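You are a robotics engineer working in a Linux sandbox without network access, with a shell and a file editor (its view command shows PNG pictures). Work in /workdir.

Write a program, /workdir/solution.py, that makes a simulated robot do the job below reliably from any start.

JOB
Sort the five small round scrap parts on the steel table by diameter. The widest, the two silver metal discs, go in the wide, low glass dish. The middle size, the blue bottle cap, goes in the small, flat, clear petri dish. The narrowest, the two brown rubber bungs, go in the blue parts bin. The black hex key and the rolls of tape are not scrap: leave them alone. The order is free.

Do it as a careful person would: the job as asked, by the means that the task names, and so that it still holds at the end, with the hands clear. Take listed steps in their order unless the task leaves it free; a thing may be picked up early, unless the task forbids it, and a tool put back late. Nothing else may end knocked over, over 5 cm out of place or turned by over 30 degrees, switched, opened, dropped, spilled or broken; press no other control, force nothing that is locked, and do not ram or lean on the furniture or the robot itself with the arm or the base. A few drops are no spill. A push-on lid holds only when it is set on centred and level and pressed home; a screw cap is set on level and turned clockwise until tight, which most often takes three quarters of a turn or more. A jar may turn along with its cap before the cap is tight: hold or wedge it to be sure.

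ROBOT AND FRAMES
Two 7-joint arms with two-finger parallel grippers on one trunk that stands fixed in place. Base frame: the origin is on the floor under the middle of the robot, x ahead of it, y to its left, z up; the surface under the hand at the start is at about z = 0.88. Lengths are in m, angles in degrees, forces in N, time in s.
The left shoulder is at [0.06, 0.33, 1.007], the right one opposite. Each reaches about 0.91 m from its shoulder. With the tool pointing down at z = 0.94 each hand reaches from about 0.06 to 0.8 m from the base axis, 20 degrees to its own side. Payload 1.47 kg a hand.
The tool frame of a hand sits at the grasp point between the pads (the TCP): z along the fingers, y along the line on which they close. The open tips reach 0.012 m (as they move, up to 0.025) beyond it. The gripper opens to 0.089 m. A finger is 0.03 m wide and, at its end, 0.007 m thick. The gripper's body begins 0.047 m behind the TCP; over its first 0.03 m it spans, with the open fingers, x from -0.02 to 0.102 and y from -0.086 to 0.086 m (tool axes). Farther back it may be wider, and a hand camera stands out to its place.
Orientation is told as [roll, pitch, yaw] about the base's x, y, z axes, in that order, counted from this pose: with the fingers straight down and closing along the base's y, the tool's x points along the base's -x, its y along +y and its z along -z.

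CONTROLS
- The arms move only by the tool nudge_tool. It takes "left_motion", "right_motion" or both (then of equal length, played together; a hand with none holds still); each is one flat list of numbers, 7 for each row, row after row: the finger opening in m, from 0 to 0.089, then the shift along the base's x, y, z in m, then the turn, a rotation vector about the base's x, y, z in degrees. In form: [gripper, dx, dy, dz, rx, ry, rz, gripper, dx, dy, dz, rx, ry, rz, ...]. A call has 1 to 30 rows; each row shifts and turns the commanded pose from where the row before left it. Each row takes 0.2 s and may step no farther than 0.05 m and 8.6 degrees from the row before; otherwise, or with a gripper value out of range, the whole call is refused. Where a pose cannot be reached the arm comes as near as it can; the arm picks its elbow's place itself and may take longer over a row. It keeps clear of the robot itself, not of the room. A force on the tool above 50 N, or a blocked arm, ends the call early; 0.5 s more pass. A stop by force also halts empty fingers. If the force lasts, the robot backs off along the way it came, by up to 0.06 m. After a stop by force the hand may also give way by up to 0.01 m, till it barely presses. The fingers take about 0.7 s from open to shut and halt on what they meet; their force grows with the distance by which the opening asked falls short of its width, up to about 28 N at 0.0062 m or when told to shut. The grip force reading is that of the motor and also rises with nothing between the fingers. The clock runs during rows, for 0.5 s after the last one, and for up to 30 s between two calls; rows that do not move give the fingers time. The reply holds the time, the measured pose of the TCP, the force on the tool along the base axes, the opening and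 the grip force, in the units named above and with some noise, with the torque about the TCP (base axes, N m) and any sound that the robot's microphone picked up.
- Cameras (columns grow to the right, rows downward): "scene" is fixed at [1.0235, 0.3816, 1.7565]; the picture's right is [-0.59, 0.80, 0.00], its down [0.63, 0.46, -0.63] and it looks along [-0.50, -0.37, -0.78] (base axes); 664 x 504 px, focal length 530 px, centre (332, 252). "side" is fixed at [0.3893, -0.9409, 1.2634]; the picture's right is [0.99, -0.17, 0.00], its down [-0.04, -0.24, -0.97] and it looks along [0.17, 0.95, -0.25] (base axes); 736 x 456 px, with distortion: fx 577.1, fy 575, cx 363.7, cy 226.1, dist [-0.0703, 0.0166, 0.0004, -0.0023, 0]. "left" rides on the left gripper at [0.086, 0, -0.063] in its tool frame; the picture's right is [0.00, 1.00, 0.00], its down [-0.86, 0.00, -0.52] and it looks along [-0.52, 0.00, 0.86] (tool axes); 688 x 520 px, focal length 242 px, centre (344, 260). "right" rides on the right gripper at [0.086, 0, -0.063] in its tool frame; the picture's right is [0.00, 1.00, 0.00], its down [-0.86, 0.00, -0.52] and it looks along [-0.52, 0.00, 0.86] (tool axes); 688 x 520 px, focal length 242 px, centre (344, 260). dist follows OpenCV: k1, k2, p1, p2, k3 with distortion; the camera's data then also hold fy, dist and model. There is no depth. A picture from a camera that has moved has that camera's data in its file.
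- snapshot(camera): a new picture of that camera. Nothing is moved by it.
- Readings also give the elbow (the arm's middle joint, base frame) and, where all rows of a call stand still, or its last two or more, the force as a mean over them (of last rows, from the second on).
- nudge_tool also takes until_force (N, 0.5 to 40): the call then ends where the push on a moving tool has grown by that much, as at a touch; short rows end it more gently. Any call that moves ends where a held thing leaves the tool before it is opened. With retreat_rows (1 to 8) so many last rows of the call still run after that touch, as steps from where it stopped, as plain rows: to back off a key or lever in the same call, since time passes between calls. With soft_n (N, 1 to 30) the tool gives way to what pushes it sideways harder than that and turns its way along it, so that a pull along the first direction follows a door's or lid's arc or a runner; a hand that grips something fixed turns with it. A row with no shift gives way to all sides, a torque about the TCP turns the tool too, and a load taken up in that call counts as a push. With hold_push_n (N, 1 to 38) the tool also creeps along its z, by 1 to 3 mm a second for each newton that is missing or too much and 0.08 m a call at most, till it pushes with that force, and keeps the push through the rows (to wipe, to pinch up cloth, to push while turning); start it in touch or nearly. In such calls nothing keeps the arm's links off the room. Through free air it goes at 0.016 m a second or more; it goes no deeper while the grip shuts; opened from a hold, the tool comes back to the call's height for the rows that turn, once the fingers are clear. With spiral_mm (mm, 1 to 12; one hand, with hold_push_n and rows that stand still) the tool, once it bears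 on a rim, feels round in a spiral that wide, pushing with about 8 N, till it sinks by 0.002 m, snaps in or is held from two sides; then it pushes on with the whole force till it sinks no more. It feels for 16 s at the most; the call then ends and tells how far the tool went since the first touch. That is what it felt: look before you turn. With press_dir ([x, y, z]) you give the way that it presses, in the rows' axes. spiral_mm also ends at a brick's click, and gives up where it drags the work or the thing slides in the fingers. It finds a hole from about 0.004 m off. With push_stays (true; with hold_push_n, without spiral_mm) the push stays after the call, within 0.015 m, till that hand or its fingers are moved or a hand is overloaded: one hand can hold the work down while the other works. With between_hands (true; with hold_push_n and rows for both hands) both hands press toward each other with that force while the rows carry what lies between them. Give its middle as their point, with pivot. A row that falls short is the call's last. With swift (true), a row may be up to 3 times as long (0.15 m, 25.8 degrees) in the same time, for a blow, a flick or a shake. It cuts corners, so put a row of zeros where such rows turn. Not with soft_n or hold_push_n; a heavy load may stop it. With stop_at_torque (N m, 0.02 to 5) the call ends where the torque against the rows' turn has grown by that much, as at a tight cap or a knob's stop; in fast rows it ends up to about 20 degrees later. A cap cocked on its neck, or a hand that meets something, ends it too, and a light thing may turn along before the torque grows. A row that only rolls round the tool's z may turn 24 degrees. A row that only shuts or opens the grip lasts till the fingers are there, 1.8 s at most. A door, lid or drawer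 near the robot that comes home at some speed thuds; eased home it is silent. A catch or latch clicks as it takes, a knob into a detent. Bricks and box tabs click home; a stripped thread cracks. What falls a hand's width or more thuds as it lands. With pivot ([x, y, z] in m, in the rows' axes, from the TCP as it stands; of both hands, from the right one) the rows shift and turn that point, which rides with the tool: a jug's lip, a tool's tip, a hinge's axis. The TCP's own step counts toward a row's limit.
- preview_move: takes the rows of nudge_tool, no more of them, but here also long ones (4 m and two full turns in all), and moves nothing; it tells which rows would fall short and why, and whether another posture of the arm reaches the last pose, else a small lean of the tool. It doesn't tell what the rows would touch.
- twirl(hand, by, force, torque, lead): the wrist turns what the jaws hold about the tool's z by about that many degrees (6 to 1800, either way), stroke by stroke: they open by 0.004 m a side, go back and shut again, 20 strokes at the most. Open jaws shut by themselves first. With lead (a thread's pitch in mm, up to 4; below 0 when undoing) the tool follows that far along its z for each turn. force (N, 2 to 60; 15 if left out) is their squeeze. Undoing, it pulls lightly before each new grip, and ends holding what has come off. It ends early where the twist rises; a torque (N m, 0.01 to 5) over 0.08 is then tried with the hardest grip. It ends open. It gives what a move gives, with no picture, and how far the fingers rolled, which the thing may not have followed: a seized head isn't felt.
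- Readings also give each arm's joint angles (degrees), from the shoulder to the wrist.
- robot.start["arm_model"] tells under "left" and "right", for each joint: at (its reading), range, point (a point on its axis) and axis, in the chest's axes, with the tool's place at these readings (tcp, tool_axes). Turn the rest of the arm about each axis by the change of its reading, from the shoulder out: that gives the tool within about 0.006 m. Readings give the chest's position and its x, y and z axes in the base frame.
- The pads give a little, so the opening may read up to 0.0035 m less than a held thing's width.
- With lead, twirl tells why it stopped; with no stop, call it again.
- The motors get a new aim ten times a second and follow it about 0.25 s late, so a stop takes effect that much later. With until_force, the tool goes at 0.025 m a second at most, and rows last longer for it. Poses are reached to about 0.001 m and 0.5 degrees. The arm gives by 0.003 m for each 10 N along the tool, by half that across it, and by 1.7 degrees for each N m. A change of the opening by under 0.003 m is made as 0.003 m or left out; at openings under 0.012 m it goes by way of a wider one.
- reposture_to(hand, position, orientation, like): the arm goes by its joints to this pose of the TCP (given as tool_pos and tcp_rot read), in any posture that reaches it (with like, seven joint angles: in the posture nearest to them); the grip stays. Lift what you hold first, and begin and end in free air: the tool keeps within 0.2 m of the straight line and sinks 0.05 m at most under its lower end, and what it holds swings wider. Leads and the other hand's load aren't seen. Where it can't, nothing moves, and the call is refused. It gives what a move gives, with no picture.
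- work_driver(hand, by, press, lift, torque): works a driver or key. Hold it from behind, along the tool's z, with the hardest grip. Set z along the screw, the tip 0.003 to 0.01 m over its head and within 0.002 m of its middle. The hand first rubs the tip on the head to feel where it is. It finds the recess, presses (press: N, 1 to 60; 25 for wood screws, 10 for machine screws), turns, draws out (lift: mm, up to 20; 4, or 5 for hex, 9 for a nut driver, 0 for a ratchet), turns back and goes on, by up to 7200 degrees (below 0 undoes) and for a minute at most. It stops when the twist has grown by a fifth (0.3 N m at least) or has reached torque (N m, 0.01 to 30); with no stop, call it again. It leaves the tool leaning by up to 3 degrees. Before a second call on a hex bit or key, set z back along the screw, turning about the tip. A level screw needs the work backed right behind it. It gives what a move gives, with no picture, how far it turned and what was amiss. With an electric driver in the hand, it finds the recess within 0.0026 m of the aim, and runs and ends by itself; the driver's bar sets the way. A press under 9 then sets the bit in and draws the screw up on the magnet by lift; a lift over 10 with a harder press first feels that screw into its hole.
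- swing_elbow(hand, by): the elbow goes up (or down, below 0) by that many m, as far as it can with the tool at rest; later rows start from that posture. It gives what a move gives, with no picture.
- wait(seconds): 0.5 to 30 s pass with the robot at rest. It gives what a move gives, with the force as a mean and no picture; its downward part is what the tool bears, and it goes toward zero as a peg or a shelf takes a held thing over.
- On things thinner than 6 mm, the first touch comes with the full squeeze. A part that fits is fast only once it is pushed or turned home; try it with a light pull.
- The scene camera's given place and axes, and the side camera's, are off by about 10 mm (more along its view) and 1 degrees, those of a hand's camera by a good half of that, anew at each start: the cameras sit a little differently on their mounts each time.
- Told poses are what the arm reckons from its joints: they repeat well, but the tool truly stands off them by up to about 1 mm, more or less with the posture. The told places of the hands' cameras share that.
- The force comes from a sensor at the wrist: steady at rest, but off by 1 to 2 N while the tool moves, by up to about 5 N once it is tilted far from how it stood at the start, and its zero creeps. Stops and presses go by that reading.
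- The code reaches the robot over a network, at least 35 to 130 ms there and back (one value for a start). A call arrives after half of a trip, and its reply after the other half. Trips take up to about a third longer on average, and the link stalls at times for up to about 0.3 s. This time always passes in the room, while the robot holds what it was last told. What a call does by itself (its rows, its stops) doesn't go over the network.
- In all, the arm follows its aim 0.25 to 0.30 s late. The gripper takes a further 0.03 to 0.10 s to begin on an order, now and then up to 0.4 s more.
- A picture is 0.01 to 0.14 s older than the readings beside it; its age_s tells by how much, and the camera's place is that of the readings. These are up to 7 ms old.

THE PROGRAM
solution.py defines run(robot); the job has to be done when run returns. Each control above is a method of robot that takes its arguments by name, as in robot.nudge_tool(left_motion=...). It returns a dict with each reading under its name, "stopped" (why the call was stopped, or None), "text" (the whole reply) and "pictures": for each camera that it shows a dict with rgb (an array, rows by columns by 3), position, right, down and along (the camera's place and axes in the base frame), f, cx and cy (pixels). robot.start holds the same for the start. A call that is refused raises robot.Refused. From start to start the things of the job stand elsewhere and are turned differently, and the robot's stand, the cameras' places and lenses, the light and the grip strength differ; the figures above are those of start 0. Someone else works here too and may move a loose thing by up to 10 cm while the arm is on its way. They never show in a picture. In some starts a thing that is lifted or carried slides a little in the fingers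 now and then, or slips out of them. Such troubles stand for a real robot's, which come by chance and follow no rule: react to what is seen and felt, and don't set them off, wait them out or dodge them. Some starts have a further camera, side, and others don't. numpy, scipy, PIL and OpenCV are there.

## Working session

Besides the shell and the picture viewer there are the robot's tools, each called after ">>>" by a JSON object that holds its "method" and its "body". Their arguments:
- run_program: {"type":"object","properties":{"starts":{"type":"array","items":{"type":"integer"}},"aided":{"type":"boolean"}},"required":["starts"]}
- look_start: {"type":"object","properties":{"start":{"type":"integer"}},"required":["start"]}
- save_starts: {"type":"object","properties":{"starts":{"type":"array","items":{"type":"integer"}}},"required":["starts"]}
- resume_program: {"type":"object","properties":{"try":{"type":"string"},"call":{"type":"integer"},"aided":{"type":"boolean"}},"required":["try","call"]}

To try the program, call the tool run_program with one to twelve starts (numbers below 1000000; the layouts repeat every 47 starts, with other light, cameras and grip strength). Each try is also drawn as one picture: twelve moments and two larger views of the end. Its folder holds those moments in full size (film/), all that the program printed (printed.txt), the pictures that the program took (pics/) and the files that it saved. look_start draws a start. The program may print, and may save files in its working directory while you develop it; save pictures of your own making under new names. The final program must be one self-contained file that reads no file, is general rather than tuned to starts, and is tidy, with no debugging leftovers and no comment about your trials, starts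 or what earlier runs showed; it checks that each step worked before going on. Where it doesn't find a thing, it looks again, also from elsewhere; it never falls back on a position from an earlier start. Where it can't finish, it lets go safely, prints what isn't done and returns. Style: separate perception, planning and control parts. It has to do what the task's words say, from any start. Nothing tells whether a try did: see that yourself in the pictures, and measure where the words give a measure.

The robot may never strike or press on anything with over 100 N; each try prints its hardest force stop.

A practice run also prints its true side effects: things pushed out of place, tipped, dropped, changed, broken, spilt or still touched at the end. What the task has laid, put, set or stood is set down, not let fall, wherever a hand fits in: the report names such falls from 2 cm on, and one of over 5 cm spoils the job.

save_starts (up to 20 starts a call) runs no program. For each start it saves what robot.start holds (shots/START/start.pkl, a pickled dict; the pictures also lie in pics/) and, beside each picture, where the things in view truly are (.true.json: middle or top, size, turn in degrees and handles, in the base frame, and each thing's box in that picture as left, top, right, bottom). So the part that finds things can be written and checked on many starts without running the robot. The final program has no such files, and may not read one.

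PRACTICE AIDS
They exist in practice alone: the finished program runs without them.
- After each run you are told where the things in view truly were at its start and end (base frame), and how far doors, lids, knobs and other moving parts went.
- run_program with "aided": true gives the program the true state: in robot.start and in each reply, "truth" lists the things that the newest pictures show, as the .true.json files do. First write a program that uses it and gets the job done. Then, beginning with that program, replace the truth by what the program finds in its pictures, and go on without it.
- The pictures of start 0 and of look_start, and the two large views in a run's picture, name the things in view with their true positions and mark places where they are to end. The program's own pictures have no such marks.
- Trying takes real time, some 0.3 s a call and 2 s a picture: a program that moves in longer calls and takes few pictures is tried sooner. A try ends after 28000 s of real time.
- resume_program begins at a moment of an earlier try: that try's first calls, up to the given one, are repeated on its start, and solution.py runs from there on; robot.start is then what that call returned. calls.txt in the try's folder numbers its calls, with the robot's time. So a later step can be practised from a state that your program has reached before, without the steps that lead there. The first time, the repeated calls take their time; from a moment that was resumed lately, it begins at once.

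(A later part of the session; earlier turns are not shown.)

```bash
cd /workdir/dev; cat src/10_perception.py | head -520
```

```text
# ======================================================================================
# Perception
# ======================================================================================

COLOUR = {"bung": "orange", "cap": "blue", "bin": "blue"}
# The circles of each round thing that show as edges, and how many samples each one gets.
EDGE_RINGS = {
    "bung": ((0.0196, 0.001, 24), (0.0143, 0.031, 20)),
    "cap": ((0.0238, 0.001, 24), (0.0233, 0.026, 24)),
    "disc": ((0.0277, 0.002, 28), (0.0238, 0.0075, 16), (0.0117, 0.0205, 8)),
    "petri": ((0.0434, 0.013, 40), (0.0434, 0.001, 7)),
    "dish": ((0.0975, 0.0084, 40), (0.0994, 0.085, 40)),
}
SHAPE_ERROR = {"bung": 0.0005, "cap": 0.0005, "disc": 0.0007, "petri": 0.0008, "dish": 0.0015, "bin": 0.0015}
PASS = {"bung": 0.50, "cap": 0.52, "disc": 0.48, "petri": 0.40, "dish": 0.38, "bin": 0.54}   # a match that says nothing
WORKSPACE = np.array([[0.0, -1.0], [1.2, 1.0]])
# How far a camera may be off its told place and aim, along and about its own axes.
HAND_CAMERA_ERROR = np.array([0.004, 0.004, 0.007, 0.35 * DEG, 0.35 * DEG, 0.35 * DEG])


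def ramp(value, low, high):
    return np.clip((value - low) / (high - low), 0, 1)


def sample(image, pixels):
    """The image at pixels, given as their columns and their rows; zero outside of it."""
    columns, rows = (np.asarray(p, np.float32).reshape(-1, p.shape[-1]) for p in pixels)
    values = [cv2.remap(image, columns[i:i + 30000], rows[i:i + 30000], cv2.INTER_LINEAR)
              for i in range(0, len(rows), 30000)]
    return np.concatenate(values).reshape(pixels[0].shape + image.shape[2:])


@dataclass(eq=False)
class Camera:
    """Where a picture was taken from. The rows of `axes` are its right, down and along."""
    name: str
    eye: np.ndarray
    axes: np.ndarray
    matrix: np.ndarray
    distortion: np.ndarray
    correction: np.ndarray = field(default_factory=lambda: np.zeros(6))

    @classmethod
    def of(cls, name, picture):
        matrix = np.array([[picture["f"], 0, picture["cx"] - 0.5],
                           [0, picture.get("fy", picture["f"]), picture["cy"] - 0.5], [0, 0, 1]])
        axes = Rotation.from_matrix([picture["right"], picture["down"], picture["along"]]).as_matrix()
        return cls(name, np.array(picture["position"]), axes, matrix, np.array(picture.get("dist", np.zeros(5))))

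    def corrected(self, correction):
        """The camera with this small shift and turn, in its own frame, from its told place."""
        change = correction - self.correction
        return replace(self, eye=self.eye + change[:3] @ self.axes, correction=correction,
                       axes=Rotation.from_rotvec(change[3:]).as_matrix() @ self.axes)

    def project(self, points, offsets=None):
        """The columns and rows of points, or of all the offsets from each point."""
        local = (self.axes @ (points - self.eye).T).astype(np.float32)
        if offsets is not None:
            local = local[..., None] + (self.axes @ offsets.T).astype(np.float32)[:, None]
        x, y = local[:2] / np.maximum(local[2], 1e-3)
        if self.distortion.any():
            k1, k2, p1, p2, k3 = self.distortion.tolist()
            square = np.minimum(x * x + y * y, 1.5)
            scale = 1 + square * (k1 + square * (k2 + square * k3)) + 2 * p1 * y + 2 * p2 * x
            x, y = x * scale + p2 * square, y * scale + p1 * square
        (fx, _, cx), (_, fy, cy), _ = self.matrix.tolist()
        return fx * x + cx, fy * y + cy

    def rays(self, pixels):
        """Unit directions through pixels."""
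        flat = cv2.undistortPoints(np.stack(pixels, -1).reshape(-1, 1, 2), self.matrix, self.distortion)[:, 0]
        rays = np.column_stack([flat, np.ones(len(flat))]) @ self.axes
        return (rays / np.linalg.norm(rays, axis=1, keepdims=True)).reshape(pixels[0].shape + (3,))

    def on_level(self, rays, level):
        """Where rays meet a level plane; those that don't end far away."""
        return self.eye[:2] + rays[..., :2] * ((level - self.eye[2]) / np.minimum(rays[..., 2:], -1e-3))

    def pixel_size(self, point):
        return np.linalg.norm(point - self.eye) / self.matrix[0, 0]


def edge_field(image):
    """Each pixel's edge as a vector at twice the angle of its normal, about 1 long where it is clear."""
    image = cv2.GaussianBlur(image, (0, 0), 0.6)
    gx, gy = (cv2.Scharr(image, cv2.CV_32F, *order, scale=1 / 32) for order in ((1, 0), (0, 1)))
    channels = np.ones((1, 3), np.float32)
    xx, yy, xy = (cv2.GaussianBlur(cv2.transform(product, channels), (0, 0), 0.8)
                  for product in (gx * gx, gy * gy, gx * gy))
    energy = xx + yy
    grain = np.exp(cv2.GaussianBlur(np.log(energy + 0.1), (0, 0), 8))
    scale = np.sqrt(energy * cv2.GaussianBlur(energy, (0, 0), 2.5)) + 1.5 * grain
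    return np.dstack([(xx - yy) / scale, 2 * xy / scale])


def bin_edges():
    """The bin's edges in its own frame, as short strokes."""
    (w, l), h, post = BIN_HALF - 0.001, BIN_HEIGHT, BIN_HALF[0] - BIN_POST
    half = [((w, -l, h), (w, l, h)), ((w, l, h), (0, l, h)), ((w, -l, 0), (w, l, 0)), ((w, l, 0), (0, l, 0)),
            ((w, -l, 0), (0, -l, 0)), ((w, l, 0), (w, l, h)), ((w, -l, 0), (w, -l, h)),
            ((post, -l, BIN_LIP), (0, -l, BIN_LIP)), ((post, -l, BIN_LIP), (post, -l, h))]
    lines = [np.linspace(a, b, int(np.linalg.norm(np.subtract(a, b)) / 0.016) + 2) for a, b in half]
    strokes = np.concatenate([np.stack([line[:-1], line[1:]], 1) for line in lines])
    return np.concatenate([strokes, strokes * [-1, 1, 1]])


def outline(thing, eye=None):
    """A thing's edges as short strokes from its centre; of solid parts only those that face the eye."""
    if thing.kind == "bin":
        return (bin_edges() - BIN_HEIGHT / 2 * UP) @ rotation_z(thing.yaw).T
    frame = Rotation.from_euler("ZY", [thing.yaw, thing.tilt]).as_matrix()
    middle, strokes = height_of(thing.kind) / 2, []
    for radius, height, count in EDGE_RINGS[thing.kind]:
        angles = 2 * np.pi * np.arange(count)[:, None] / count + [-0.04, 0.04]
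        strokes.append(np.stack([radius * np.cos(angles), radius * np.sin(angles),
                                 np.full(angles.shape, height - middle)], -1))
    if thing.kind in COLOUR and eye is not None:
        (foot, _), (top, height) = RINGS[thing.kind]
        x, y, z = (eye - thing.centre) @ frame
        girth = foot + (top - foot) * (z + middle) / height
        strokes = [ring[(end * z > middle) | (ring[:, 0, :2] @ (x, y) > girth * np.hypot(*ring[0, 0, :2]))]
                   for ring, end in zip(strokes, (-1, 1))]
        if np.hypot(x, y) > abs(girth):
            for angle in np.arctan2(y, x) + np.arccos(girth / np.hypot(x, y)) * np.array([-1, 1]):
                way = np.array([np.cos(angle), np.sin(angle), 0])
                line = np.linspace(foot * way - middle * UP, top * way + middle * UP, 6)
                strokes.append(np.stack([line[:-1], line[1:]], 1))
    return np.concatenate(strokes) @ frame.T


@dataclass(eq=False)
class Sighting:
    """A thing as it fits one picture: how well it matches, and the share of it that shows."""
    camera: Camera
    thing: Thing
    match: float = 0.0
    share: float = 1.0

    @property
    def closeness(self):
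        return ramp(self.camera.pixel_size(self.thing.centre), 0.002, 0.001) * (self.camera.name in SIDES)

    @property
    def weight(self):
        """How much the sighting tells: most when the thing is seen whole, from above and from near by."""
        ray = self.camera.eye - self.thing.centre
        steepness = ramp(ray[2] / np.linalg.norm(ray), 0.1, 0.6)
        return ramp(self.share, 0.25, 0.65 if self.thing.kind in WALL else 0.85) * steepness * (1 + 1.5 * self.closeness)

    @property
    def evidence(self):
        """What speaks for the thing's being there (below zero: against)."""
        return self.weight * max(self.match - PASS[self.thing.kind] + 0.05 * self.closeness, -0.3)

    @property
    def error(self):
        return (0.4 * self.camera.pixel_size(self.thing.centre) + SHAPE_ERROR[self.thing.kind]) / max(self.share, 0.1)

    def equations(self):
        """A, B and c, such that A @ correction + B @ xy - c is the sighting's miss in standard deviations."""
        local = self.camera.axes @ (self.thing.centre - self.camera.eye)
        across = np.linalg.svd(local[None])[2][1:] / self.error
        by_camera, by_place = np.hstack([-across, np.cross(local, across)]), across @ self.camera.axes[:, :2]
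        return by_camera, by_place, by_camera @ self.camera.correction + by_place @ self.thing.xy


def white_of(rgb):
    """The camera's colour cast, given that most of the room is grey."""
    pixels = rgb.reshape(-1, 3)[::7].astype(np.float32)
    pixels = pixels[(pixels.mean(1) > 0.5 * pixels.mean()) & (pixels.max(1) < 245)]
    return np.median(pixels / pixels.mean(1, keepdims=True), axis=0)


class View:
    """One picture, made ready for finding things in it."""

    def __init__(self, camera, rgb, white, body):
        self.camera = camera
        self.open = self.beside(body, rgb.shape[:2])
        image = rgb.astype(np.float32) / white
        self.edges = [edge_field(image) * self.open[..., None], edge_field(cv2.pyrDown(image))]
        red, green, blue = channels = cv2.split(cv2.GaussianBlur(image, (0, 0), 0.8))
        self.brightness = np.max(channels, 0) + 25
        self.colours = {"blue": ramp((blue - np.maximum(red, green)) / self.brightness, 0.06, 0.15),
                        "orange": ramp((red - np.maximum(blue, green)) / self.brightness, 0.10, 0.20)}
        self.chroma = np.ptp(channels, axis=0) / self.brightness
        self.tinted = np.maximum(ramp(self.chroma, 0.18, 0.28), self.colours["blue"])
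        self.glare = ramp(cv2.GaussianBlur(rgb.max(2), (0, 0), 0.8).astype(np.float32), 235, 250)

    def pixel_grid(self, step, shape=None):
        rows, columns = (np.arange((step - 1) / 2, size, step) for size in shape or self.open.shape)
        return np.meshgrid(columns, rows)

    def beside(self, body, shape):
        """The mask of the pixels that the robot's own body leaves open."""
        offsets = body[:, :3] - self.camera.eye
        distances = np.linalg.norm(offsets, axis=1)
        sines = (body[:, 3] + 0.002) / distances + 0.015
        ahead = (sines < 0.7) & (offsets @ self.camera.axes[2] > 0)
        cosines = self.camera.rays(self.pixel_grid(4, shape)) @ (offsets / distances[:, None])[ahead].T
        free = (cosines < np.sqrt(1 - sines[ahead] ** 2)).all(-1)
        return cv2.resize(free.astype(np.float32), shape[::-1])

    def sees(self, points, blockers):
        """Which points are in the picture and hidden neither by the robot nor by the blockers."""
        seen = sample(self.open, self.camera.project(points)) > 0.9
        rays = self.camera.eye - points[seen]
        distances = np.linalg.norm(rays, axis=1, keepdims=True)
        lengths = np.arange(0.012, np.clip(distances.min(initial=1) - 0.03, 0.02, 0.45), 0.0025)
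        way = points[seen, None] + (rays / distances)[:, None] * lengths[:, None]
        seen[seen] = ~np.any([blocker.contains(way).any(1) for blocker in blockers], axis=0)
        return seen

    def edge_match(self, centres, strokes, coarse=False):
        """How well the picture's edges run along the strokes, drawn round each of the centres."""
        (x0, y0), (x1, y1) = (self.camera.project(centres, strokes[:, end]) for end in (0, 1))
        scale, dx, dy = 0.25 if coarse else 0.5, x1 - x0, y1 - y0
        edges = sample(self.edges[coarse], (scale * (x0 + x1), scale * (y0 + y1)))
        return np.mean((edges[..., 0] * (dy * dy - dx * dx) - 2 * edges[..., 1] * dx * dy) / (dx * dx + dy * dy + 1e-6), 1)

    def colour_match(self, kind, centres, points):
        """How well the colours suit a thing whose outline has these points round each of the centres."""
        def ring(scale):
            return self.camera.project(centres, scale * points)

        def share(image, pixels):
            seen = sample(self.open, pixels)
            return np.sum(sample(image, pixels) * seen, 1) / (np.sum(seen, 1) + 0.03 * len(points))

        if kind in COLOUR:
            colour, around = self.colours[COLOUR[kind]], ring(2.0)
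            washed_out = 0.75 * ramp(share(self.glare, around), 0.3, 0.7) * (kind in HOME)
            return np.maximum(ramp(share(colour, ring(0.6)), 0.25, 0.6), washed_out) * ramp(share(colour, around), 0.8, 0.45)
        if kind == "disc":
            body, points = ring(0.6), points[np.linalg.norm(points, axis=1) > 0.0245]
            return ramp(share(self.tinted, body), 0.9, 0.65) * ramp(share(self.tinted, ring(1.3)), 0.6, 0.35) if len(points) else 0
        inner, outer = ring(0.85), ring(1.2)
        match = ramp(np.maximum(share(self.tinted, inner), share(self.tinted, outer)), 0.7, 0.4)
        if kind == "petri":
            inside, outside = sample(self.brightness, inner), sample(self.brightness, outer)
            match *= ramp(np.mean(ramp(np.abs(inside - outside) / (inside + outside + 1), 0.03, 0.08), 1), 0.75, 0.5)
        return match

    def fit(self, thing, reach, blockers):
        """The thing where it matches best within reach."""
        thing, step = replace(thing), self.camera.pixel_size(thing.centre)
        coarse = bool(step < SHAPE_ERROR[thing.kind])
        step *= 1 + coarse
        turning = thing.kind == "bin" or 0 < thing.tilt < np.pi
        for step, reach in ((max(step, reach / 18), reach), (step / 2, 2 * step), (step / 6, step / 2)):
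            strokes = outline(thing, self.camera.eye)
            seen = self.sees(thing.centre + strokes.mean(1), blockers + [thing] * (thing.kind == "bin"))
            if seen.mean() < 0.2:
                return Sighting(self.camera, thing, 0.0, 0.0)
            steps = step * np.arange(-round(reach / step), round(reach / step) + 1)
            centres = thing.centre + np.stack(np.meshgrid(steps, steps, 0), -1).reshape(-1, 3)
            turns = steps[np.abs(steps) < 0.011] / radius_of(thing.kind) if turning else np.zeros(1)
            matches = np.array([self.edge_match(centres, strokes[seen] @ turn.T, coarse) for turn in rotation_z(turns)])
            matches *= 0.05 + 0.95 * self.colour_match(thing.kind, centres, strokes[seen].mean(1))
            turn, shift = np.unravel_index(matches.argmax(), matches.shape)
            thing.xy, thing.yaw = centres[shift, :2], thing.yaw + turns[turn]
        return Sighting(self.camera, thing, float(matches.max()), seen.mean())

    def scan(self, kind, poses, count):
        """The things of a kind, each in one of the (yaw, tilt) poses, that the picture suggests most."""
        pixels = self.pixel_grid({"bin": 6, "dish": 3}.get(kind, 2))
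        xy = self.camera.on_level(self.camera.rays(pixels), TABLE + height_of(kind) / 2)
        from_robot = np.hypot(xy[..., 0], np.maximum(np.abs(xy[..., 1]) - 0.33, 0))
        possible = np.all((xy > WORKSPACE[0]) & (xy < WORKSPACE[1]), -1) & (from_robot > 0.25) & (from_robot < 1.1)
        if kind in COLOUR:
            possible &= sample(self.colours[COLOUR[kind]], pixels) > 0.3
        xy, found = xy[possible], []
        if not len(xy):
            return found
        scores = np.zeros((len(poses), len(xy)))
        for score, pose in zip(scores, poses):
            thing = Thing(kind, np.zeros(2), *pose)
            centres, strokes = np.insert(xy, 2, thing.centre[2], 1), outline(thing)
            if kind == "bin":
                pixels = self.camera.project(centres, strokes[::3].mean(1))
                score += np.mean((sample(self.colours["blue"], pixels) - 0.4) * sample(self.open, pixels), 1)
            else:
                best = np.argsort(-self.edge_match(centres, strokes[::3]))[:1500]
                score[best] = self.edge_match(centres[best], strokes) - 0.04 * bool(thing.tilt)
                score[best] *= self.colour_match(kind, centres[best], strokes[::2].mean(1))
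        best = scores.max(0)
        while len(found) < count and best.max() > 0.1:
            index = best.argmax()
            found.append(Thing(kind, xy[index], *poses[scores[:, index].argmax()]))
            best[np.linalg.norm(xy - xy[index], axis=1) < min(radius_of(kind) + 0.01, 0.05)] = 0
        return found


class Calibration:
    """The cameras' errors of place and aim, found by making all sightings of each resting thing agree."""

    def __init__(self, names):
        self.slots = {name: slice(6 * i, 6 * i + 6) for i, name in enumerate(names)}
        self.errors = np.concatenate([HAND_CAMERA_ERROR * (1 if name in SIDES else 2) for name in names])
        self.corrections, self.covariance = np.zeros(len(self.errors)), np.diag(self.errors ** 2)
        self.tracks = []   # each holds the sightings of one thing at one place

    def corrected(self, camera):
        return camera.corrected(self.corrections[self.slots[camera.name]])

    def doubt(self, camera, thing):
        """How far off on the table this camera may still see the thing."""
        by_camera, by_place, _ = Sighting(camera, thing).equations()
        shift, slot = np.linalg.pinv(by_place) @ by_camera, self.slots[camera.name]
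        return np.sqrt(np.trace(shift @ self.covariance[slot, slot] @ shift.T))

    def adjust(self):
        tracks, size = [track for track in self.tracks if len(track) > 1], len(self.errors)
        sightings = [(index, sighting) for index, track in enumerate(tracks) for sighting in track]
        rows, targets = np.zeros((len(sightings), 2, size + 2 * len(tracks))), np.zeros((len(sightings), 2))
        for row, target, (index, sighting) in zip(rows, targets, sightings):
            place = slice(size + 2 * index, size + 2 * index + 2)
            row[:, self.slots[sighting.camera.name]], row[:, place], target[:] = sighting.equations()
        prior = np.diag(np.concatenate([self.errors ** -2, np.full(2 * len(tracks), 1e-6)]))
        weights = np.ones(len(sightings))
        for scale in (8, 4, 3, 2, 1.5, 1.5, 1.5):
            weighted = (rows * weights[:, None, None]).reshape(-1, len(prior)).T
            covariance = np.linalg.inv(prior + weighted @ rows.reshape(-1, len(prior)))
            solution = covariance @ weighted @ targets.ravel()
            weights = 1 / (1 + np.sum((rows @ solution - targets) ** 2, axis=1) / scale ** 2)
        self.corrections, self.covariance = solution[:size], covariance[:size, :size]

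    def locate(self, sightings, earlier, error):
        """The place that suits the sightings best, and an earlier estimate with that error."""
        rows, targets = [], []
        for sighting in sightings:
            by_camera, by_place, target = sighting.equations()
            rows.append(by_place)
            targets.append(target - by_camera @ self.corrections[self.slots[sighting.camera.name]])
        rows, targets = np.array([*rows, np.eye(2) / error]), np.array([*targets, earlier / error])
        weights = np.ones((len(rows), 1))
        for _ in range(4):
            xy = np.linalg.lstsq((rows * weights[..., None]).reshape(-1, 2), (targets * weights).ravel(), rcond=None)[0]
            weights = (1 + np.sum((rows @ xy - targets) ** 2, axis=1, keepdims=True) / 9) ** -0.5
        return xy


class Clutter:
    """Everything on the table that is not part of the job, as heights over a grid.

    A cell of space counts as filled where it looks colourful from nearly all sides. A cell of the
    table counts as covered by something flat where it looks dark from nearly all sides.
    """
    CELL, LEVELS, HEADROOM = 0.008, 62, 0.12

    def __init__(self):
        self.origin = np.array([*WORKSPACE[0], TABLE])
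        self.cells = np.stack(np.meshgrid(*(np.arange(*span, self.CELL) for span in WORKSPACE.T), indexing="ij"), -1)
        self.levels = np.arange(0.008, 0.36, 0.012)
        self.votes = {}   # for each standpoint of a camera
        self.heights = np.zeros(self.cells.shape[:2], np.float32)
        self.distances = np.ones((2, 2, 2), np.float32)

    def vote(self, view, things):
        """For each cell of space, and last of the table: 1 if it looks filled, -1 if it looks free, else 0."""
        known = np.zeros(view.open.shape, np.uint8)
        for thing in things:
            if thing.kind in COLOUR or thing.kind in HOME:
                pixels = np.stack(view.camera.project(thing.centre + outline(thing).mean(1)), 1)
                cv2.fillConvexPoly(known, cv2.convexHull(np.clip(pixels, -2000, 2000).round().astype(np.int32)), 1)
        usable = (view.open > 0.9) & (cv2.dilate(known, np.ones((7, 7))) == 0)
        size = 2 * int(0.012 / view.camera.pixel_size(things[0].centre)) + 3
        closed = cv2.morphologyEx(view.brightness, cv2.MORPH_CLOSE, np.ones((size, size)))
        dark = cv2.dilate((view.brightness < 0.84 * closed).astype(np.float32), np.ones((size // 2 | 1,) * 2))
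        chroma = cv2.dilate(np.maximum(view.chroma, 0.25 * view.colours["blue"]), np.ones((3, 3)))
        filled = usable * ((chroma > 0.21).astype(np.float32) - (chroma < 0.13))
        table = np.insert(self.cells.reshape(-1, 2), 2, TABLE, 1)
        space = sample(filled, view.camera.project(table, np.outer(self.levels, UP)))
        flat = sample((usable & (filled < 1)) * (2 * dark - 1), view.camera.project(table, 0.004 * UP[None]))
        return np.hstack([space, flat]).round().astype(np.int8).reshape(*self.cells.shape[:2], -1)

    def update(self, views, things):
        for view in views:
            self.votes[(view.camera.name, *np.round(view.camera.eye / 0.1))] = self.vote(view, things)
        votes = np.array(list(self.votes.values()))
        ayes, noes = np.sum(votes > 0, 0), np.sum(votes < 0, 0)
        filled = (ayes >= 3 + 2 * noes) | ((ayes >= 2) & (noes == 0) & (len(votes) < 5))
        labels = ndimage.label(ndimage.binary_opening(filled[..., :-1], np.ones((2, 2, 1))))[0]
        heights = np.max(((labels > 0) & (np.bincount(labels.ravel()) > 40)[labels]) * (self.levels + 0.008), axis=2)
        heights = np.maximum(heights, ndimage.grey_closing((heights + self.HEADROOM) * (heights > 0.15), 15))
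        flat = (ayes >= 2 + noes)[..., -1]
        broad = ndimage.binary_opening(ndimage.binary_closing(flat, np.ones((3, 3))), np.ones((5, 5)))
        self.heights = np.max([heights, 0.024 * broad, 0.006 * flat], axis=0).astype(np.float32)
        for thing in things:
            self.heights[thing.footprint_distance(self.cells) < 0.008] = 0
        free = self.heights[..., None] <= np.arange(self.LEVELS) * self.CELL
        self.distances = (ndimage.distance_transform_edt(free) - 0.5).astype(np.float32) * self.CELL

    def distance(self, points):
        return ndimage.map_coordinates(self.distances, ((points - self.origin) / self.CELL).T, order=1, mode="nearest")

    def contains(self, points):
        cells = np.clip((points[..., :2] - self.origin[:2]) / self.CELL + 0.5, 0, np.subtract(self.heights.shape, 1))
        return points[..., 2] - TABLE < self.heights[cells[..., 0].astype(int), cells[..., 1].astype(int)] - 0.01


@dataclass(eq=False)
class Claim:
    """The idea that a thing is at some place, with what each picture says to it."""
    thing: Thing
    sightings: list
    prior: float

    @property
    def evidence(self):
        return sum(sighting.evidence for sighting in self.sightings)

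    @property
    def belief(self):
        return self.prior + self.evidence

    @property
    def doubtful(self):
        weight = sum(sighting.weight for sighting in self.sightings)
        return weight > 0.3 and self.evidence < 0.15 * weight

    @property
    def support(self):
        return [sighting for sighting in self.sightings if sighting.evidence > 0.04 * sighting.weight > 0.01]

    def clashes(self, other):
        """Whether both would stand in the same place, or rest on the same spot of a picture."""
        if (self.thing.kind in HOME) != (other.thing.kind in HOME):
            return False
        pairs = [(a.thing, b.thing) for a in self.support for b in other.support if a.camera is b.camera]
        limit = 0.6 * (radius_of(self.thing.kind) + radius_of(other.thing.kind))
        return any(np.linalg.norm(a.xy - b.xy) < limit for a, b in pairs + [(self.thing, other.thing)])


def poses_of(kind):
    """The (yaw, tilt) poses in which a thing may rest, as far as they look different."""
    if kind == "bin":
        return [(yaw, 0.0) for yaw in np.arange(0, np.pi, 8 * DEG)]
    return [(yaw, tilt) for tilt in REST_TILTS.get(kind, (0.0,))
            for yaw in (np.arange(0, np.pi if kind == "cap" else 2 * np.pi, 30 * DEG) if 0 < tilt < np.pi else (0.0,))]


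class World:
    """What is known of the things on the table."""

    def __init__(self, pictures):
        self.whites = {name: white_of(picture["rgb"]) for name, picture in pictures.items()}
        self.calibration = Calibration(list(pictures))
        self.clutter = Clutter()
        self.tracks = {}      # each known thing, with its sightings since it last moved
        self.held = []        # the kinds of the parts in the hands
        self.dismissed = []   # things that a close look didn't bear out
        self.visited = []     # places where things have been

    @property
    def things(self):
        return list(self.tracks)

    def of_kind(self, kind):
        return [thing for thing in self.tracks if thing.kind == kind]

    def missing(self, kinds):
        return [kind for kind in kinds if len(self.of_kind(kind)) + self.held.count(kind) < COUNT[kind]]

    def at_home(self, part):
        return any(container.inset(part.xy) > 0 for container in self.of_kind(HOME[part.kind]))

    def expect(self, thing):
        """Takes a thing to be at its place, to be borne out by the next pictures."""
        self.tracks[thing] = []
        self.calibration.tracks.append(self.tracks[thing])

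    def expect_moved(self, box, shift, turn):
        for part in box.contents(self.things):
            part.xy, part.yaw = box.xy + shift + rotation_z(turn)[:2, :2] @ (part.xy - box.xy), part.yaw + turn
            self.expect(part)
        box.xy, box.yaw = box.xy + shift, box.yaw + turn
        self.expect(box)

    def forget(self, thing):
        self.tracks.pop(thing, None)

    def observe(self, pictures, body, held):
        """Brings everything up to date with new pictures, and returns the things that they confirm."""
        self.held = held
        views = [View(self.calibration.corrected(Camera.of(name, picture)), picture["rgb"], self.whites[name], body)
                 for name, picture in pictures.items()]
        for _ in range(1 if self.tracks else 2):
            confirmed = self.adopt(self.choose(self.claims(views), len(views) > 1))
            for view in views:
                view.camera = self.calibration.corrected(view.camera)
        if len(views) > 1 and self.tracks:
            self.clutter.update(views, self.things)
        return confirmed

    def sight(self, view, thing, reach):
        blockers = [self.clutter] + (self.of_kind("bin") if thing.kind != "bin" else [])
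        return view.fit(thing, reach, blockers)

    def claim(self, views, thing, prior):
        reaches = [min(0.008 + 2 * self.calibration.doubt(view.camera, thing), 0.06) for view in views]
        return Claim(thing, [self.sight(view, thing, reach) for view, reach in zip(views, reaches)], prior)

    def claims(self, views):
        """Checks the known things, and searches the pictures for those that are missing or in doubt."""
        claims = [self.claim(views, thing, 0.3) for thing in self.things]
        for kind in COUNT:
            doubted = [claim.thing for claim in claims if claim.thing.kind == kind and claim.doubtful]
            anywhere = len(views) > 1 or self.missing([kind])
            poses = poses_of(kind)[:1 if kind == "disc" and not (self.tracks and (doubted or self.missing([kind]))) else None]
            for view in views if anywhere or doubted else ():
                for thing in view.scan(kind, poses, COUNT[kind] + 2):
                    if anywhere or any(np.linalg.norm(thing.xy - other.xy) < 0.17 for other in doubted):
                        claims += self.new_claims(views, view, thing, claims)
        return claims

    def new_claims(self, views, view, thing, claims):
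```

```bash
cd /workdir/dev; sed -n 520,570p src/10_perception.py; cat src/30_control.py
```

```text
    def new_claims(self, views, view, thing, claims):
        """Claims for a thing that one view suggests, unless it fits badly or is claimed already."""
        if thing.kind in HOME and any(box.kind in WALL and box.inset(thing.xy) > 0 for box in self.things):
            thing.floor += FLOOR
        new = []
        for turn in (0.0, np.pi) if thing.kind == "bin" else (0.0,):
            sighting = self.sight(view, replace(thing, yaw=thing.yaw + turn), 0.035 if thing.kind == "bin" else 0.008)
            known = [other for claim in claims for other in claim.sightings if other.camera is view.camera]
            if sighting.evidence > 0 and not any(sighting.thing.resembles(other.thing) for other in known):
                refuted = sum(other.kind == thing.kind and np.linalg.norm(other.xy - thing.xy) < 0.02 for other in self.dismissed)
                new.append(self.claim(views, sighting.thing, -0.15 - 0.15 * bool(thing.tilt) - 0.4 * refuted))
        return new

    def choose(self, claims, overview):
        """The most credible claims that can hold together. One picture alone drops no thing without a substitute."""
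        chosen = []
        for claim in sorted(claims, key=lambda claim: -claim.belief):
            kind = claim.thing.kind
            room = COUNT[kind] - self.held.count(kind) - sum(other.thing.kind == kind for other in chosen)
            credible = claim.belief > 0 or (claim.thing in self.tracks and not overview)
            if credible and room > 0 and not any(claim.clashes(other) for other in chosen):
                chosen.append(claim)
        return chosen

    def adopt(self, claims):
        """Makes the claims the known things, and returns those that are confirmed."""
        gone = [thing for thing in self.things if all(claim.thing is not thing for claim in claims)]
        for thing in gone:
            self.forget(thing)
        for claim in claims:
            if claim.thing not in self.tracks:
                former = min((thing for thing in gone if thing.kind == claim.thing.kind),
                             key=lambda thing: np.linalg.norm(thing.xy - claim.thing.xy), default=None)
                if former:
                    gone.remove(former)
                    vars(former).update(vars(claim.thing))
                    claim.thing = former
                self.expect(claim.thing)
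        confirmed = [claim for claim in claims if claim.evidence > 0.08 and claim.support]
        errors = [0.002 if self.tracks[claim.thing] else 0.02 for claim in confirmed]
        for claim in confirmed:
            self.tracks[claim.thing] += claim.support
        self.calibration.adjust()
        for claim, error in zip(confirmed, errors):
            thing = claim.thing
            thing.xy = self.calibration.locate(claim.support, thing.xy, error)
            thing.yaw += np.average([0.0] + [wrap(sighting.thing.yaw - thing.yaw) for sighting in claim.support],
                                    weights=[error ** -2] + [sighting.error ** -2 for sighting in claim.support])
        return [claim.thing for claim in confirmed]


# ======================================================================================
# Control
# ======================================================================================

TRAVEL_STEP, NEAR_STEP, SLIDE_STEP, TOUCH_STEP = 0.035, 0.015, 0.008, 0.0015   # shift per row
TURN_STEP = 7 * DEG
MAX_ROWS = 30
TOUCH_FORCE, SLIDE_FORCE = 5.0, 20.0
GENTLE_DROP = 0.015   # the gap under a bung let go in the bin, above which the bin is drawn closer first
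MAX_TRIES = 5
MAST = np.array(chain((0, 0, 0.75), (0, 0, 1.1), 0.04, 0.04))


class Trouble(Exception):
    """A step did not work; the job goes on from a fresh look."""


class Hand:
    """The moves and the readings of one arm."""

    def __init__(self, robot, readings, side):
        self.robot, self.readings, self.side = robot, readings, side
        self.arm = Arm(robot.start, side)
        self.opening = OPEN
        self.load = None
        self.way_out = None   # poses that lead back out of a tight spot
        self.resting = False
        self.resting_body = self.body()   # where the arm is whenever the other one works

    @property
    def posture(self):
        return np.radians(self.readings[f"{self.side}_joint angles"])

    @property
    def gap(self):
        return self.readings[f"{self.side}_finger_gap"]

    @property
    def pose(self):
        turn = Rotation.from_euler("xyz", self.readings[f"{self.side}_tcp_rot"], degrees=True).as_matrix()
        return self.arm.pose(np.array(self.readings[f"{self.side}_tool_pos"]), turn * [-1, 1, -1], self.posture)

    def spheres(self, *gaps):
        """The hand and its load in the tool frame, with the fingers as they are and at further gaps."""
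        shapes = [hand_spheres(np.clip(gap, 0, OPEN)) for gap in (self.gap, *gaps)]
        return np.unique(np.vstack(shapes + ([self.load.spheres()] if self.load else [])), axis=0)

    def body(self):
        """The whole arm as spheres in the base frame."""
        pose = self.pose
        return np.vstack([self.arm.links(self.posture[None])[0],
                          carry_spheres(self.spheres(), pose[:3], self.arm.rotation(pose))])

    def call(self, control, **arguments):
        """Calls the robot, and tells why it stopped early if it did."""
        try:
            reply = control(**arguments)
        except self.robot.Refused as refusal:
            raise Trouble(f"the {self.side} arm refused: {refusal}") from None
        self.readings.update(reply)
        self.resting = False
        return reply["stopped"]

    def rows(self, start, end, step):
        for count in itertools.count(1 + int(abs(end[ROLL] - start[ROLL]) / (3 * TURN_STEP))):
            poses = np.linspace(start, end, count + 1)
            rotations = Rotation.from_matrix(self.arm.rotation(poses))
            shifts, turns = np.diff(poses[:, :3], axis=0), (rotations[1:] * rotations[:-1].inv()).as_rotvec()
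            if np.linalg.norm(shifts[0]) <= step and np.linalg.norm(turns, axis=1).max() <= TURN_STEP:
                return np.column_stack([np.full(count, self.opening), shifts, np.degrees(turns)])

    def move(self, corners, step, **options):
        """Moves through poses without a halt, and tells why it stopped early if it did."""
        corners = [self.pose, *corners]
        rows = np.vstack([self.rows(a, b, step) for a, b in zip(corners, corners[1:])])
        for batch in np.array_split(rows, 1 + (len(rows) - 1) // MAX_ROWS):
            stopped = self.call(self.robot.nudge_tool, **{f"{self.side}_motion": batch.ravel().tolist()}, **options)
            if stopped:
                return stopped
        return None

    def travel(self, corners, step=TRAVEL_STEP):
        """Goes from pose to pose through free air, and checks the arrival and the load at each."""
        for corner in corners:
            if path_progress(np.array([self.pose, corner]))[-1] > 0.002:
                stopped = self.move([corner], step)
                self.check_load()
                if stopped or np.linalg.norm(self.pose[:3] - corner[:3]) > 0.01:
                    raise Trouble(f"the {self.side} arm didn't arrive: {stopped or 'out of reach'}")

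    def swing(self, postures):
        """Swings the elbow by the joints, in steps small enough for the tool to stay put."""
        for q, position, axes in zip(postures, *self.arm.tool(postures)[:2]):
            orientation = Rotation.from_matrix(axes * [-1, 1, -1]).as_euler("xyz", degrees=True)
            stopped = self.call(self.robot.reposture_to, hand=self.side, position=position.tolist(),
                                orientation=orientation.tolist(), like=np.degrees(q).tolist())
            self.check_load()
            if stopped or np.abs(self.posture - q).max() > 25 * DEG:
                raise Trouble(f"the {self.side} arm didn't take its new posture")

    def follow(self, route):
        self.travel(route.before)
        if len(route.swing):
            self.swing(route.swing[1::2])
            self.travel(route.after)

    def grip(self, opening):
        if abs(opening - self.opening) > 0.002:
            self.opening = opening
            self.call(self.robot.nudge_tool, **{f"{self.side}_motion": [opening, 0, 0, 0, 0, 0, 0]})

    def check_load(self):
        if self.load and self.gap < 0.5 * min(self.load.width, GRIPS[self.load.kind][0]):
            kind, self.load = self.load.kind, None
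            raise Trouble(f"the {kind} slipped out of the fingers")

    def enter(self, goal, press=0.0):
        """Goes down from a goal's hover, feeling for a touch, and tells how far above the goal it ends."""
        hover, above, final = goal.approach()
        self.way_out = np.array([above, hover])
        near = final + 0.006 * np.eye(6)[Z] if press else final
        stopped = self.move([hover, above, near], NEAR_STEP, until_force=TOUCH_FORCE)
        if press and not stopped:
            self.move([final - press * np.eye(6)[Z]], TOUCH_STEP, until_force=TOUCH_FORCE)
        self.check_load()
        return self.pose[Z] - final[Z]

    def withdraw(self):
        """Goes back the way it entered, if it is still down there."""
        if self.way_out is not None:
            corners, self.way_out = self.way_out, None
            self.travel([corner for corner in corners if corner[Z] > self.pose[Z]], NEAR_STEP)


@dataclass
class Transfer:
    """Which hand is to carry a part, at what pitch it takes it, and how well that will go."""
    hand: Hand
    pitch: float
    cost: float
    drop: float


class Sorter:
    """Does the job part by part, with one arm at a time."""

    def __init__(self, robot):
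        self.robot = robot
        readings = dict(robot.start)
        self.hands = [Hand(robot, readings, side) for side in SIDES]
        self.cameras = list(robot.start["pictures"])
        self.world = World()
        self.bin_shift, self.bin_turn = np.zeros(2), 0.0   # how far the bin has been slid from its place

    # ---- looking

    def look(self, cameras, pictures=None):
        """Takes pictures, and returns the things that they confirm."""
        pictures = pictures or {name: self.robot.snapshot(camera=name)["pictures"][name] for name in cameras}
        body = np.vstack([hand.body() for hand in self.hands])
        return self.world.observe(pictures, body, [hand.load.kind for hand in self.hands if hand.load])

    def look_closely(self, xy):
        """Brings a hand's camera over a place, and returns the things that it confirms."""
        busy = [hand for hand in self.hands if hand.load]
        for hand in busy or sorted(self.hands, key=lambda hand: np.linalg.norm(hand.arm.shoulder[:2] - xy)):
            self.make_room(hand)
            planner = self.planner(hand)
            route = planner.route(planner.views(xy, hand.spheres()), hand.spheres())
            if route:
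                hand.follow(route)
                return self.look([hand.side])
        return []

    def search(self, kinds):
        """Looks for missing things of these kinds, with all cameras and then closely, place by place."""
        if self.world.missing(kinds):
            self.look(self.cameras)
        for xy in self.world.places_to_search(kinds):
            if not self.world.missing(kinds):
                break
            self.look_closely(xy)

    def find(self, kind):
        self.search([kind])
        if self.world.missing([kind]):
            raise Trouble(f"the {kind} can't be seen")
        return self.world.of_kind(kind)[0]

    # ---- getting about

    def planner(self, hand, *ignored):
        others = np.vstack([MAST] + [other.resting_body for other in self.hands if other is not hand])
        obstacles = Obstacles(self.world.things, self.world.clutter, others).without(*ignored)
        return Planner(hand.arm, obstacles, hand.pose, hand.posture)

    def rest(self, hand):
        if not hand.resting:
            planner, spheres = self.planner(hand), hand.spheres()
            route = planner.route(planner.rests(self.world.middle(), spheres), spheres)
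            if not route:
                raise Trouble(f"the {hand.side} arm has no free way up")
            hand.follow(route)
            hand.resting, hand.resting_body = True, hand.body()

    def make_room(self, hand):
        for other in self.hands:
            if other is not hand:
                self.rest(other)

    def go_to_hover(self, hand, goals, *touched):
        """Takes the hand to the hover of one of the goals, from where it may touch the given things."""
        if goals:
            goals = [goal for goal in goals if goal.gap == goals[0].gap]
            spheres = hand.spheres(goals[0].gap)
            entering = spheres if hand.load else hand_spheres(goals[0].gap)
            entry_cost = partial(self.planner(hand, *touched).approach_cost, spheres=entering)
            route = self.planner(hand).route(goals, spheres, entry_cost)
            if route:
                hand.follow(route)
                return route.goal, entering
        raise Trouble(f"the {hand.side} arm has no free way there")

    def arrive(self, hand, thing, find_goals, *touched):
        """Takes the hand over a thing, and returns a goal that fits the thing as it is seen from there."""
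        self.make_room(hand)
        for _ in range(4):
            before = replace(thing)
            goal, entering = self.go_to_hover(hand, find_goals(self.planner(hand, *touched)), *touched)
            if not hand.load:
                hand.grip(goal.gap)
            if thing not in self.look([hand.side]) and thing not in self.look_closely(thing.xy):
                self.world.forget(thing)
                raise Trouble(f"the {thing.kind} isn't where it was")
            shift = thing.xy - before.xy
            turn = abs(wrap(thing.yaw - before.yaw)) if thing.kind == "bin" or thing.tilt else 0.0
            goal = goal.shifted(shift)
            if np.linalg.norm(hand.pose[:3] - goal.hover[:3]) < 0.015 and turn < 6 * DEG and thing.tilt == before.tilt:
                if self.planner(hand, *touched).approach_cost(hand.posture[None], [goal], entering)[0] < BLOCKED:
                    return goal
        raise Trouble(f"no steady way to the {thing.kind}")

    # ---- handling

    def take(self, hand, part, pitch):
        pitches = (pitch - 3 * DEG, pitch + 3 * DEG)
        goal = self.arrive(hand, part, lambda planner: planner.grasps(part, pitches) or planner.grasps(part), part)
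        load = self.planner(hand).load(part, goal)
        if hand.enter(goal) > 0.006:
            raise Trouble(f"the fingers met something above the {part.kind}")
        hand.grip(0.0)
        if not 0.75 * load.width < hand.gap < 1.15 * load.width + 0.002:
            width = hand.gap
            hand.grip(min(max(goal.gap, width + 0.01), OPEN))
            raise Trouble(f"the fingers closed to {1000 * width:.0f} mm on the {part.kind}")
        hand.load = load
        self.world.forget(part)
        hand.withdraw()

    def set_down(self, hand, goal, floor):
        """Lowers the load till it touches, lets go, and looks whether it is there."""
        if hand.enter(goal, press=0.0 if goal.drop else 0.004) + goal.drop > max(goal.drop + 0.004, 0.015):
            hand.withdraw()
            raise Trouble(f"the {hand.load.kind} met something on the way down")
        pose, load = hand.pose, hand.load
        part = Thing(load.kind, (pose[:3] + hand.arm.rotation(pose) @ load.centre)[:2], floor=floor)
        hand.load = None
        hand.grip(max(goal.gap, hand.gap + 0.008))
        self.world.expect(part)
        hand.withdraw()
        if part not in self.look([hand.side]) and part not in self.look_closely(part.xy):
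            self.world.forget(part)
            raise Trouble(f"the {part.kind} isn't where it was set down")

    def put_home(self, hand):
        """Carries the load to its container; if that fails it looks about and tries again."""
        for remaining in (2, 1, 0):
            container = self.find(HOME[hand.load.kind])
            try:
                goal = self.arrive(hand, container, lambda planner: planner.places_in(hand.load, container))
                return self.set_down(hand, goal, TABLE + FLOOR)
            except Trouble:
                if not hand.load or not remaining:
                    raise

    def put_aside(self, hand, spot_cost=lambda xy: 0.0):
        """Sets the load down on free table."""
        self.make_room(hand)
        for _ in range(3):
            goals = self.planner(hand).spots(hand.load, self.world.area(), spot_cost)
            goal, entering = self.go_to_hover(hand, goals)
            self.look([hand.side])
            if self.planner(hand).approach_cost(hand.posture[None], [goal], entering)[0] < BLOCKED:
                return self.set_down(hand, goal, TABLE)
        raise Trouble("no free spot on the table")

    def slide_bin(self, hand, box, shift, turn):
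        """Pinches the bin's rim and slides it over the table, with what is in it."""
        def target():
            return replace(box, xy=box.xy + shift, yaw=box.yaw + turn)

        goal = self.arrive(hand, box, lambda planner: planner.bin_holds(box, target()))
        start, end, planner = replace(box), target(), self.planner(hand)
        if planner.slide_cost(box, end.xy[None], np.array([end.yaw]))[0] >= BLOCKED:
            raise Trouble("something is in the bin's way")
        if hand.enter(goal) > 0.008:
            raise Trouble("the fingers met the bin's rim")
        hand.grip(0.0)
        path = planner.slide_path(goal, start, end)
        hand.move(path[1:], SLIDE_STEP, until_force=SLIDE_FORCE)
        left = np.linalg.norm(hand.pose[:2] - path[-1, :2]) / (np.linalg.norm(path[0, :2] - path[-1, :2]) + 0.003)
        share = 1.0 if left < 0.05 else max(1 - left, 0.0)
        hand.way_out = planner.slid(hand.way_out, start, end, share)
        hand.grip(BIN_HOLD_GAP)
        self.world.expect_moved(box, share * shift, share * turn)
        hand.withdraw()
        self.look(self.cameras)
        self.bin_shift += box.xy - start.xy
        self.bin_turn += wrap(box.yaw - start.yaw)

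    # ---- deciding

    def best_transfer(self, part, container, *ignored):
        """The best way for one hand to take a part to a container, or None."""
        options = []
        for hand in sorted(self.hands, key=lambda hand: np.linalg.norm(hand.arm.shoulder[:2] - container.xy)):
            planner = self.planner(hand, part, *ignored)
            planner.obstacles.things += [container] * (container not in planner.obstacles.things)
            if max(np.linalg.norm(hand.arm.shoulder[:2] - thing.xy) for thing in (part, container)) > 0.97:
                continue
            for pitches in (PITCHES, (18 * DEG, PITCHES[1]), (38 * DEG, PITCHES[1])):
                grasps = planner.grasps(part, pitches)
                if not grasps:
                    break
                places = planner.places_in(planner.load(part, grasps[0]), container)
                if places:
                    cost = grasps[0].cost + places[0].cost + 0.7 * hand.resting
                    options.append(Transfer(hand, grasps[0].final[PITCH], cost, places[0].drop))
                if places or part.kind == "bung":
                    break
            if options and options[-1].cost < 2.0:
                break
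        return min(options, key=lambda option: option.cost, default=None)

    def hand_over(self, part, spot_cost):
        """Moves a part to a better spot on the table, with whichever hand can take it."""
        options = [(self.planner(hand, part).grasps(part), hand) for hand in self.hands]
        options = [(grasps[0], hand) for grasps, hand in options if grasps]
        if not options:
            raise Trouble(f"no hand can get at the {part.kind}")
        grasp, hand = min(options, key=lambda option: option[0].cost)
        self.take(hand, part, grasp.final[PITCH])
        self.put_aside(hand, spot_cost)

    def plan_slide(self, box, targets):
        """The first of the targets to which a hand can slide the bin, and from which it can slide it back."""
        for target in targets:
            options = []
            for hand in self.hands:
                holds, back = self.planner(hand).bin_holds(box, target), self.planner(hand, box)
                back.obstacles.things.append(target)
                if holds and back.bin_holds(target, box):
                    options.append((holds[0].cost + 0.7 * hand.resting, hand))
            if options:
                return min(options, key=lambda option: option[0])[1], target
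        return None, None

    def draw_bin_closer(self, box, part):
        """Slides the bin to where a hand gets down into it, and tells whether it did."""
        shoulders = np.array([hand.arm.shoulder for hand in self.hands])
        hand, target = self.plan_slide(box, self.planner(self.hands[0]).bin_places(box, shoulders))
        if hand:
            self.slide_bin(hand, box, target.xy - box.xy, wrap(target.yaw - box.yaw))
        return hand is not None

    def bin_displaced(self):
        return bool(np.linalg.norm(self.bin_shift) > 0.015 or abs(self.bin_turn) > 8 * DEG)

    def put_bin_back(self):
        box = self.find("bin")
        places = [replace(box, xy=box.xy - share * self.bin_shift, yaw=box.yaw - share * self.bin_turn)
                  for share in (1.0, 0.85, 0.7, 0.5)]
        free = self.planner(self.hands[0]).slide_cost(box, np.array([place.xy for place in places]),
                                                      np.array([place.yaw for place in places])) < BLOCKED
        hand, target = self.plan_slide(box, itertools.compress(places, free))
        if not hand:
            raise Trouble("the bin can't be slid back")
        self.slide_bin(hand, box, target.xy - box.xy, wrap(target.yaw - box.yaw))

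    def sort(self, part):
        """Takes one step toward getting a part into its container."""
        container = self.find(HOME[part.kind])
        transfer = self.best_transfer(part, container)
        if part.kind == "bung" and not self.bin_displaced() and (not transfer or transfer.drop > GENTLE_DROP):
            if self.draw_bin_closer(container, part):
                return
        if transfer:
            self.take(transfer.hand, part, transfer.pitch)
            self.put_home(transfer.hand)
        else:
            shoulder = min((hand.arm.shoulder[:2] for hand in self.hands), key=lambda s: np.linalg.norm(s - container.xy))
            self.hand_over(part, lambda xy: 20 * np.maximum(np.linalg.norm(xy - shoulder, axis=1) - 0.62, 0))

    def recover(self):
        """Frees the hands after a trouble and takes a fresh look."""
        for hand in self.hands:
            if not hand.load and hand.opening == 0:
                hand.grip(GRIPS["cap"][0])
            hand.withdraw()
            if hand.load:
                self.put_aside(hand)
        self.survey()

    def survey(self):
        for hand in self.hands:
            self.rest(hand)
        self.look(self.cameras)

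    def next_step(self, tries):
        """The next thing to do, as a name and an action, or None when nothing more can be done."""
        parts = [part for kind in ("cap", "disc", "bung") for part in self.world.of_kind(kind)]
        steps = [(part.kind, partial(self.sort, part)) for part in parts if not self.world.at_home(part)]
        steps += [(kind, partial(self.search, [kind])) for kind in self.world.missing(HOME)]
        if self.bin_displaced() and not any(name == "bung" and tries[name] < MAX_TRIES * COUNT[name] for name, _ in steps):
            steps.append(("bin", self.put_bin_back))
        steps = [step for step in steps if tries[step[0]] < MAX_TRIES * COUNT[step[0]]]
        return min(steps, key=lambda step: tries[step[0]] // (2 * COUNT[step[0]]), default=None)

    def work(self):
        self.look(self.cameras, self.robot.start["pictures"])
        tries, surveyed = Counter(), False
        action = self.survey
        for _ in range(60):
            try:
                action()
            except Trouble as trouble:
                print(f"Trouble: {trouble}.")
                if action != self.recover:
                    action = self.recover
                    continue
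            step = self.next_step(tries)
            if step:
                tries[step[0]] += 1
                action = step[1]
            elif action in (self.survey, self.recover):
                break
            else:
                action = self.survey

    def report(self):
        undone = [f"a {part.kind} is not in the {HOME[part.kind]}" for kind in HOME for part in self.world.of_kind(kind)
                  if not self.world.at_home(part)]
        undone += [f"a {kind} wasn't found" for kind in self.world.missing(COUNT)]
        undone += ["the bin is not back in its place"] * self.bin_displaced()
        print("Not done: " + "; ".join(undone) + "." if undone else "All five parts are sorted.")


def run(robot):
    sorter = Sorter(robot)
    sorter.work()
    sorter.report()
```

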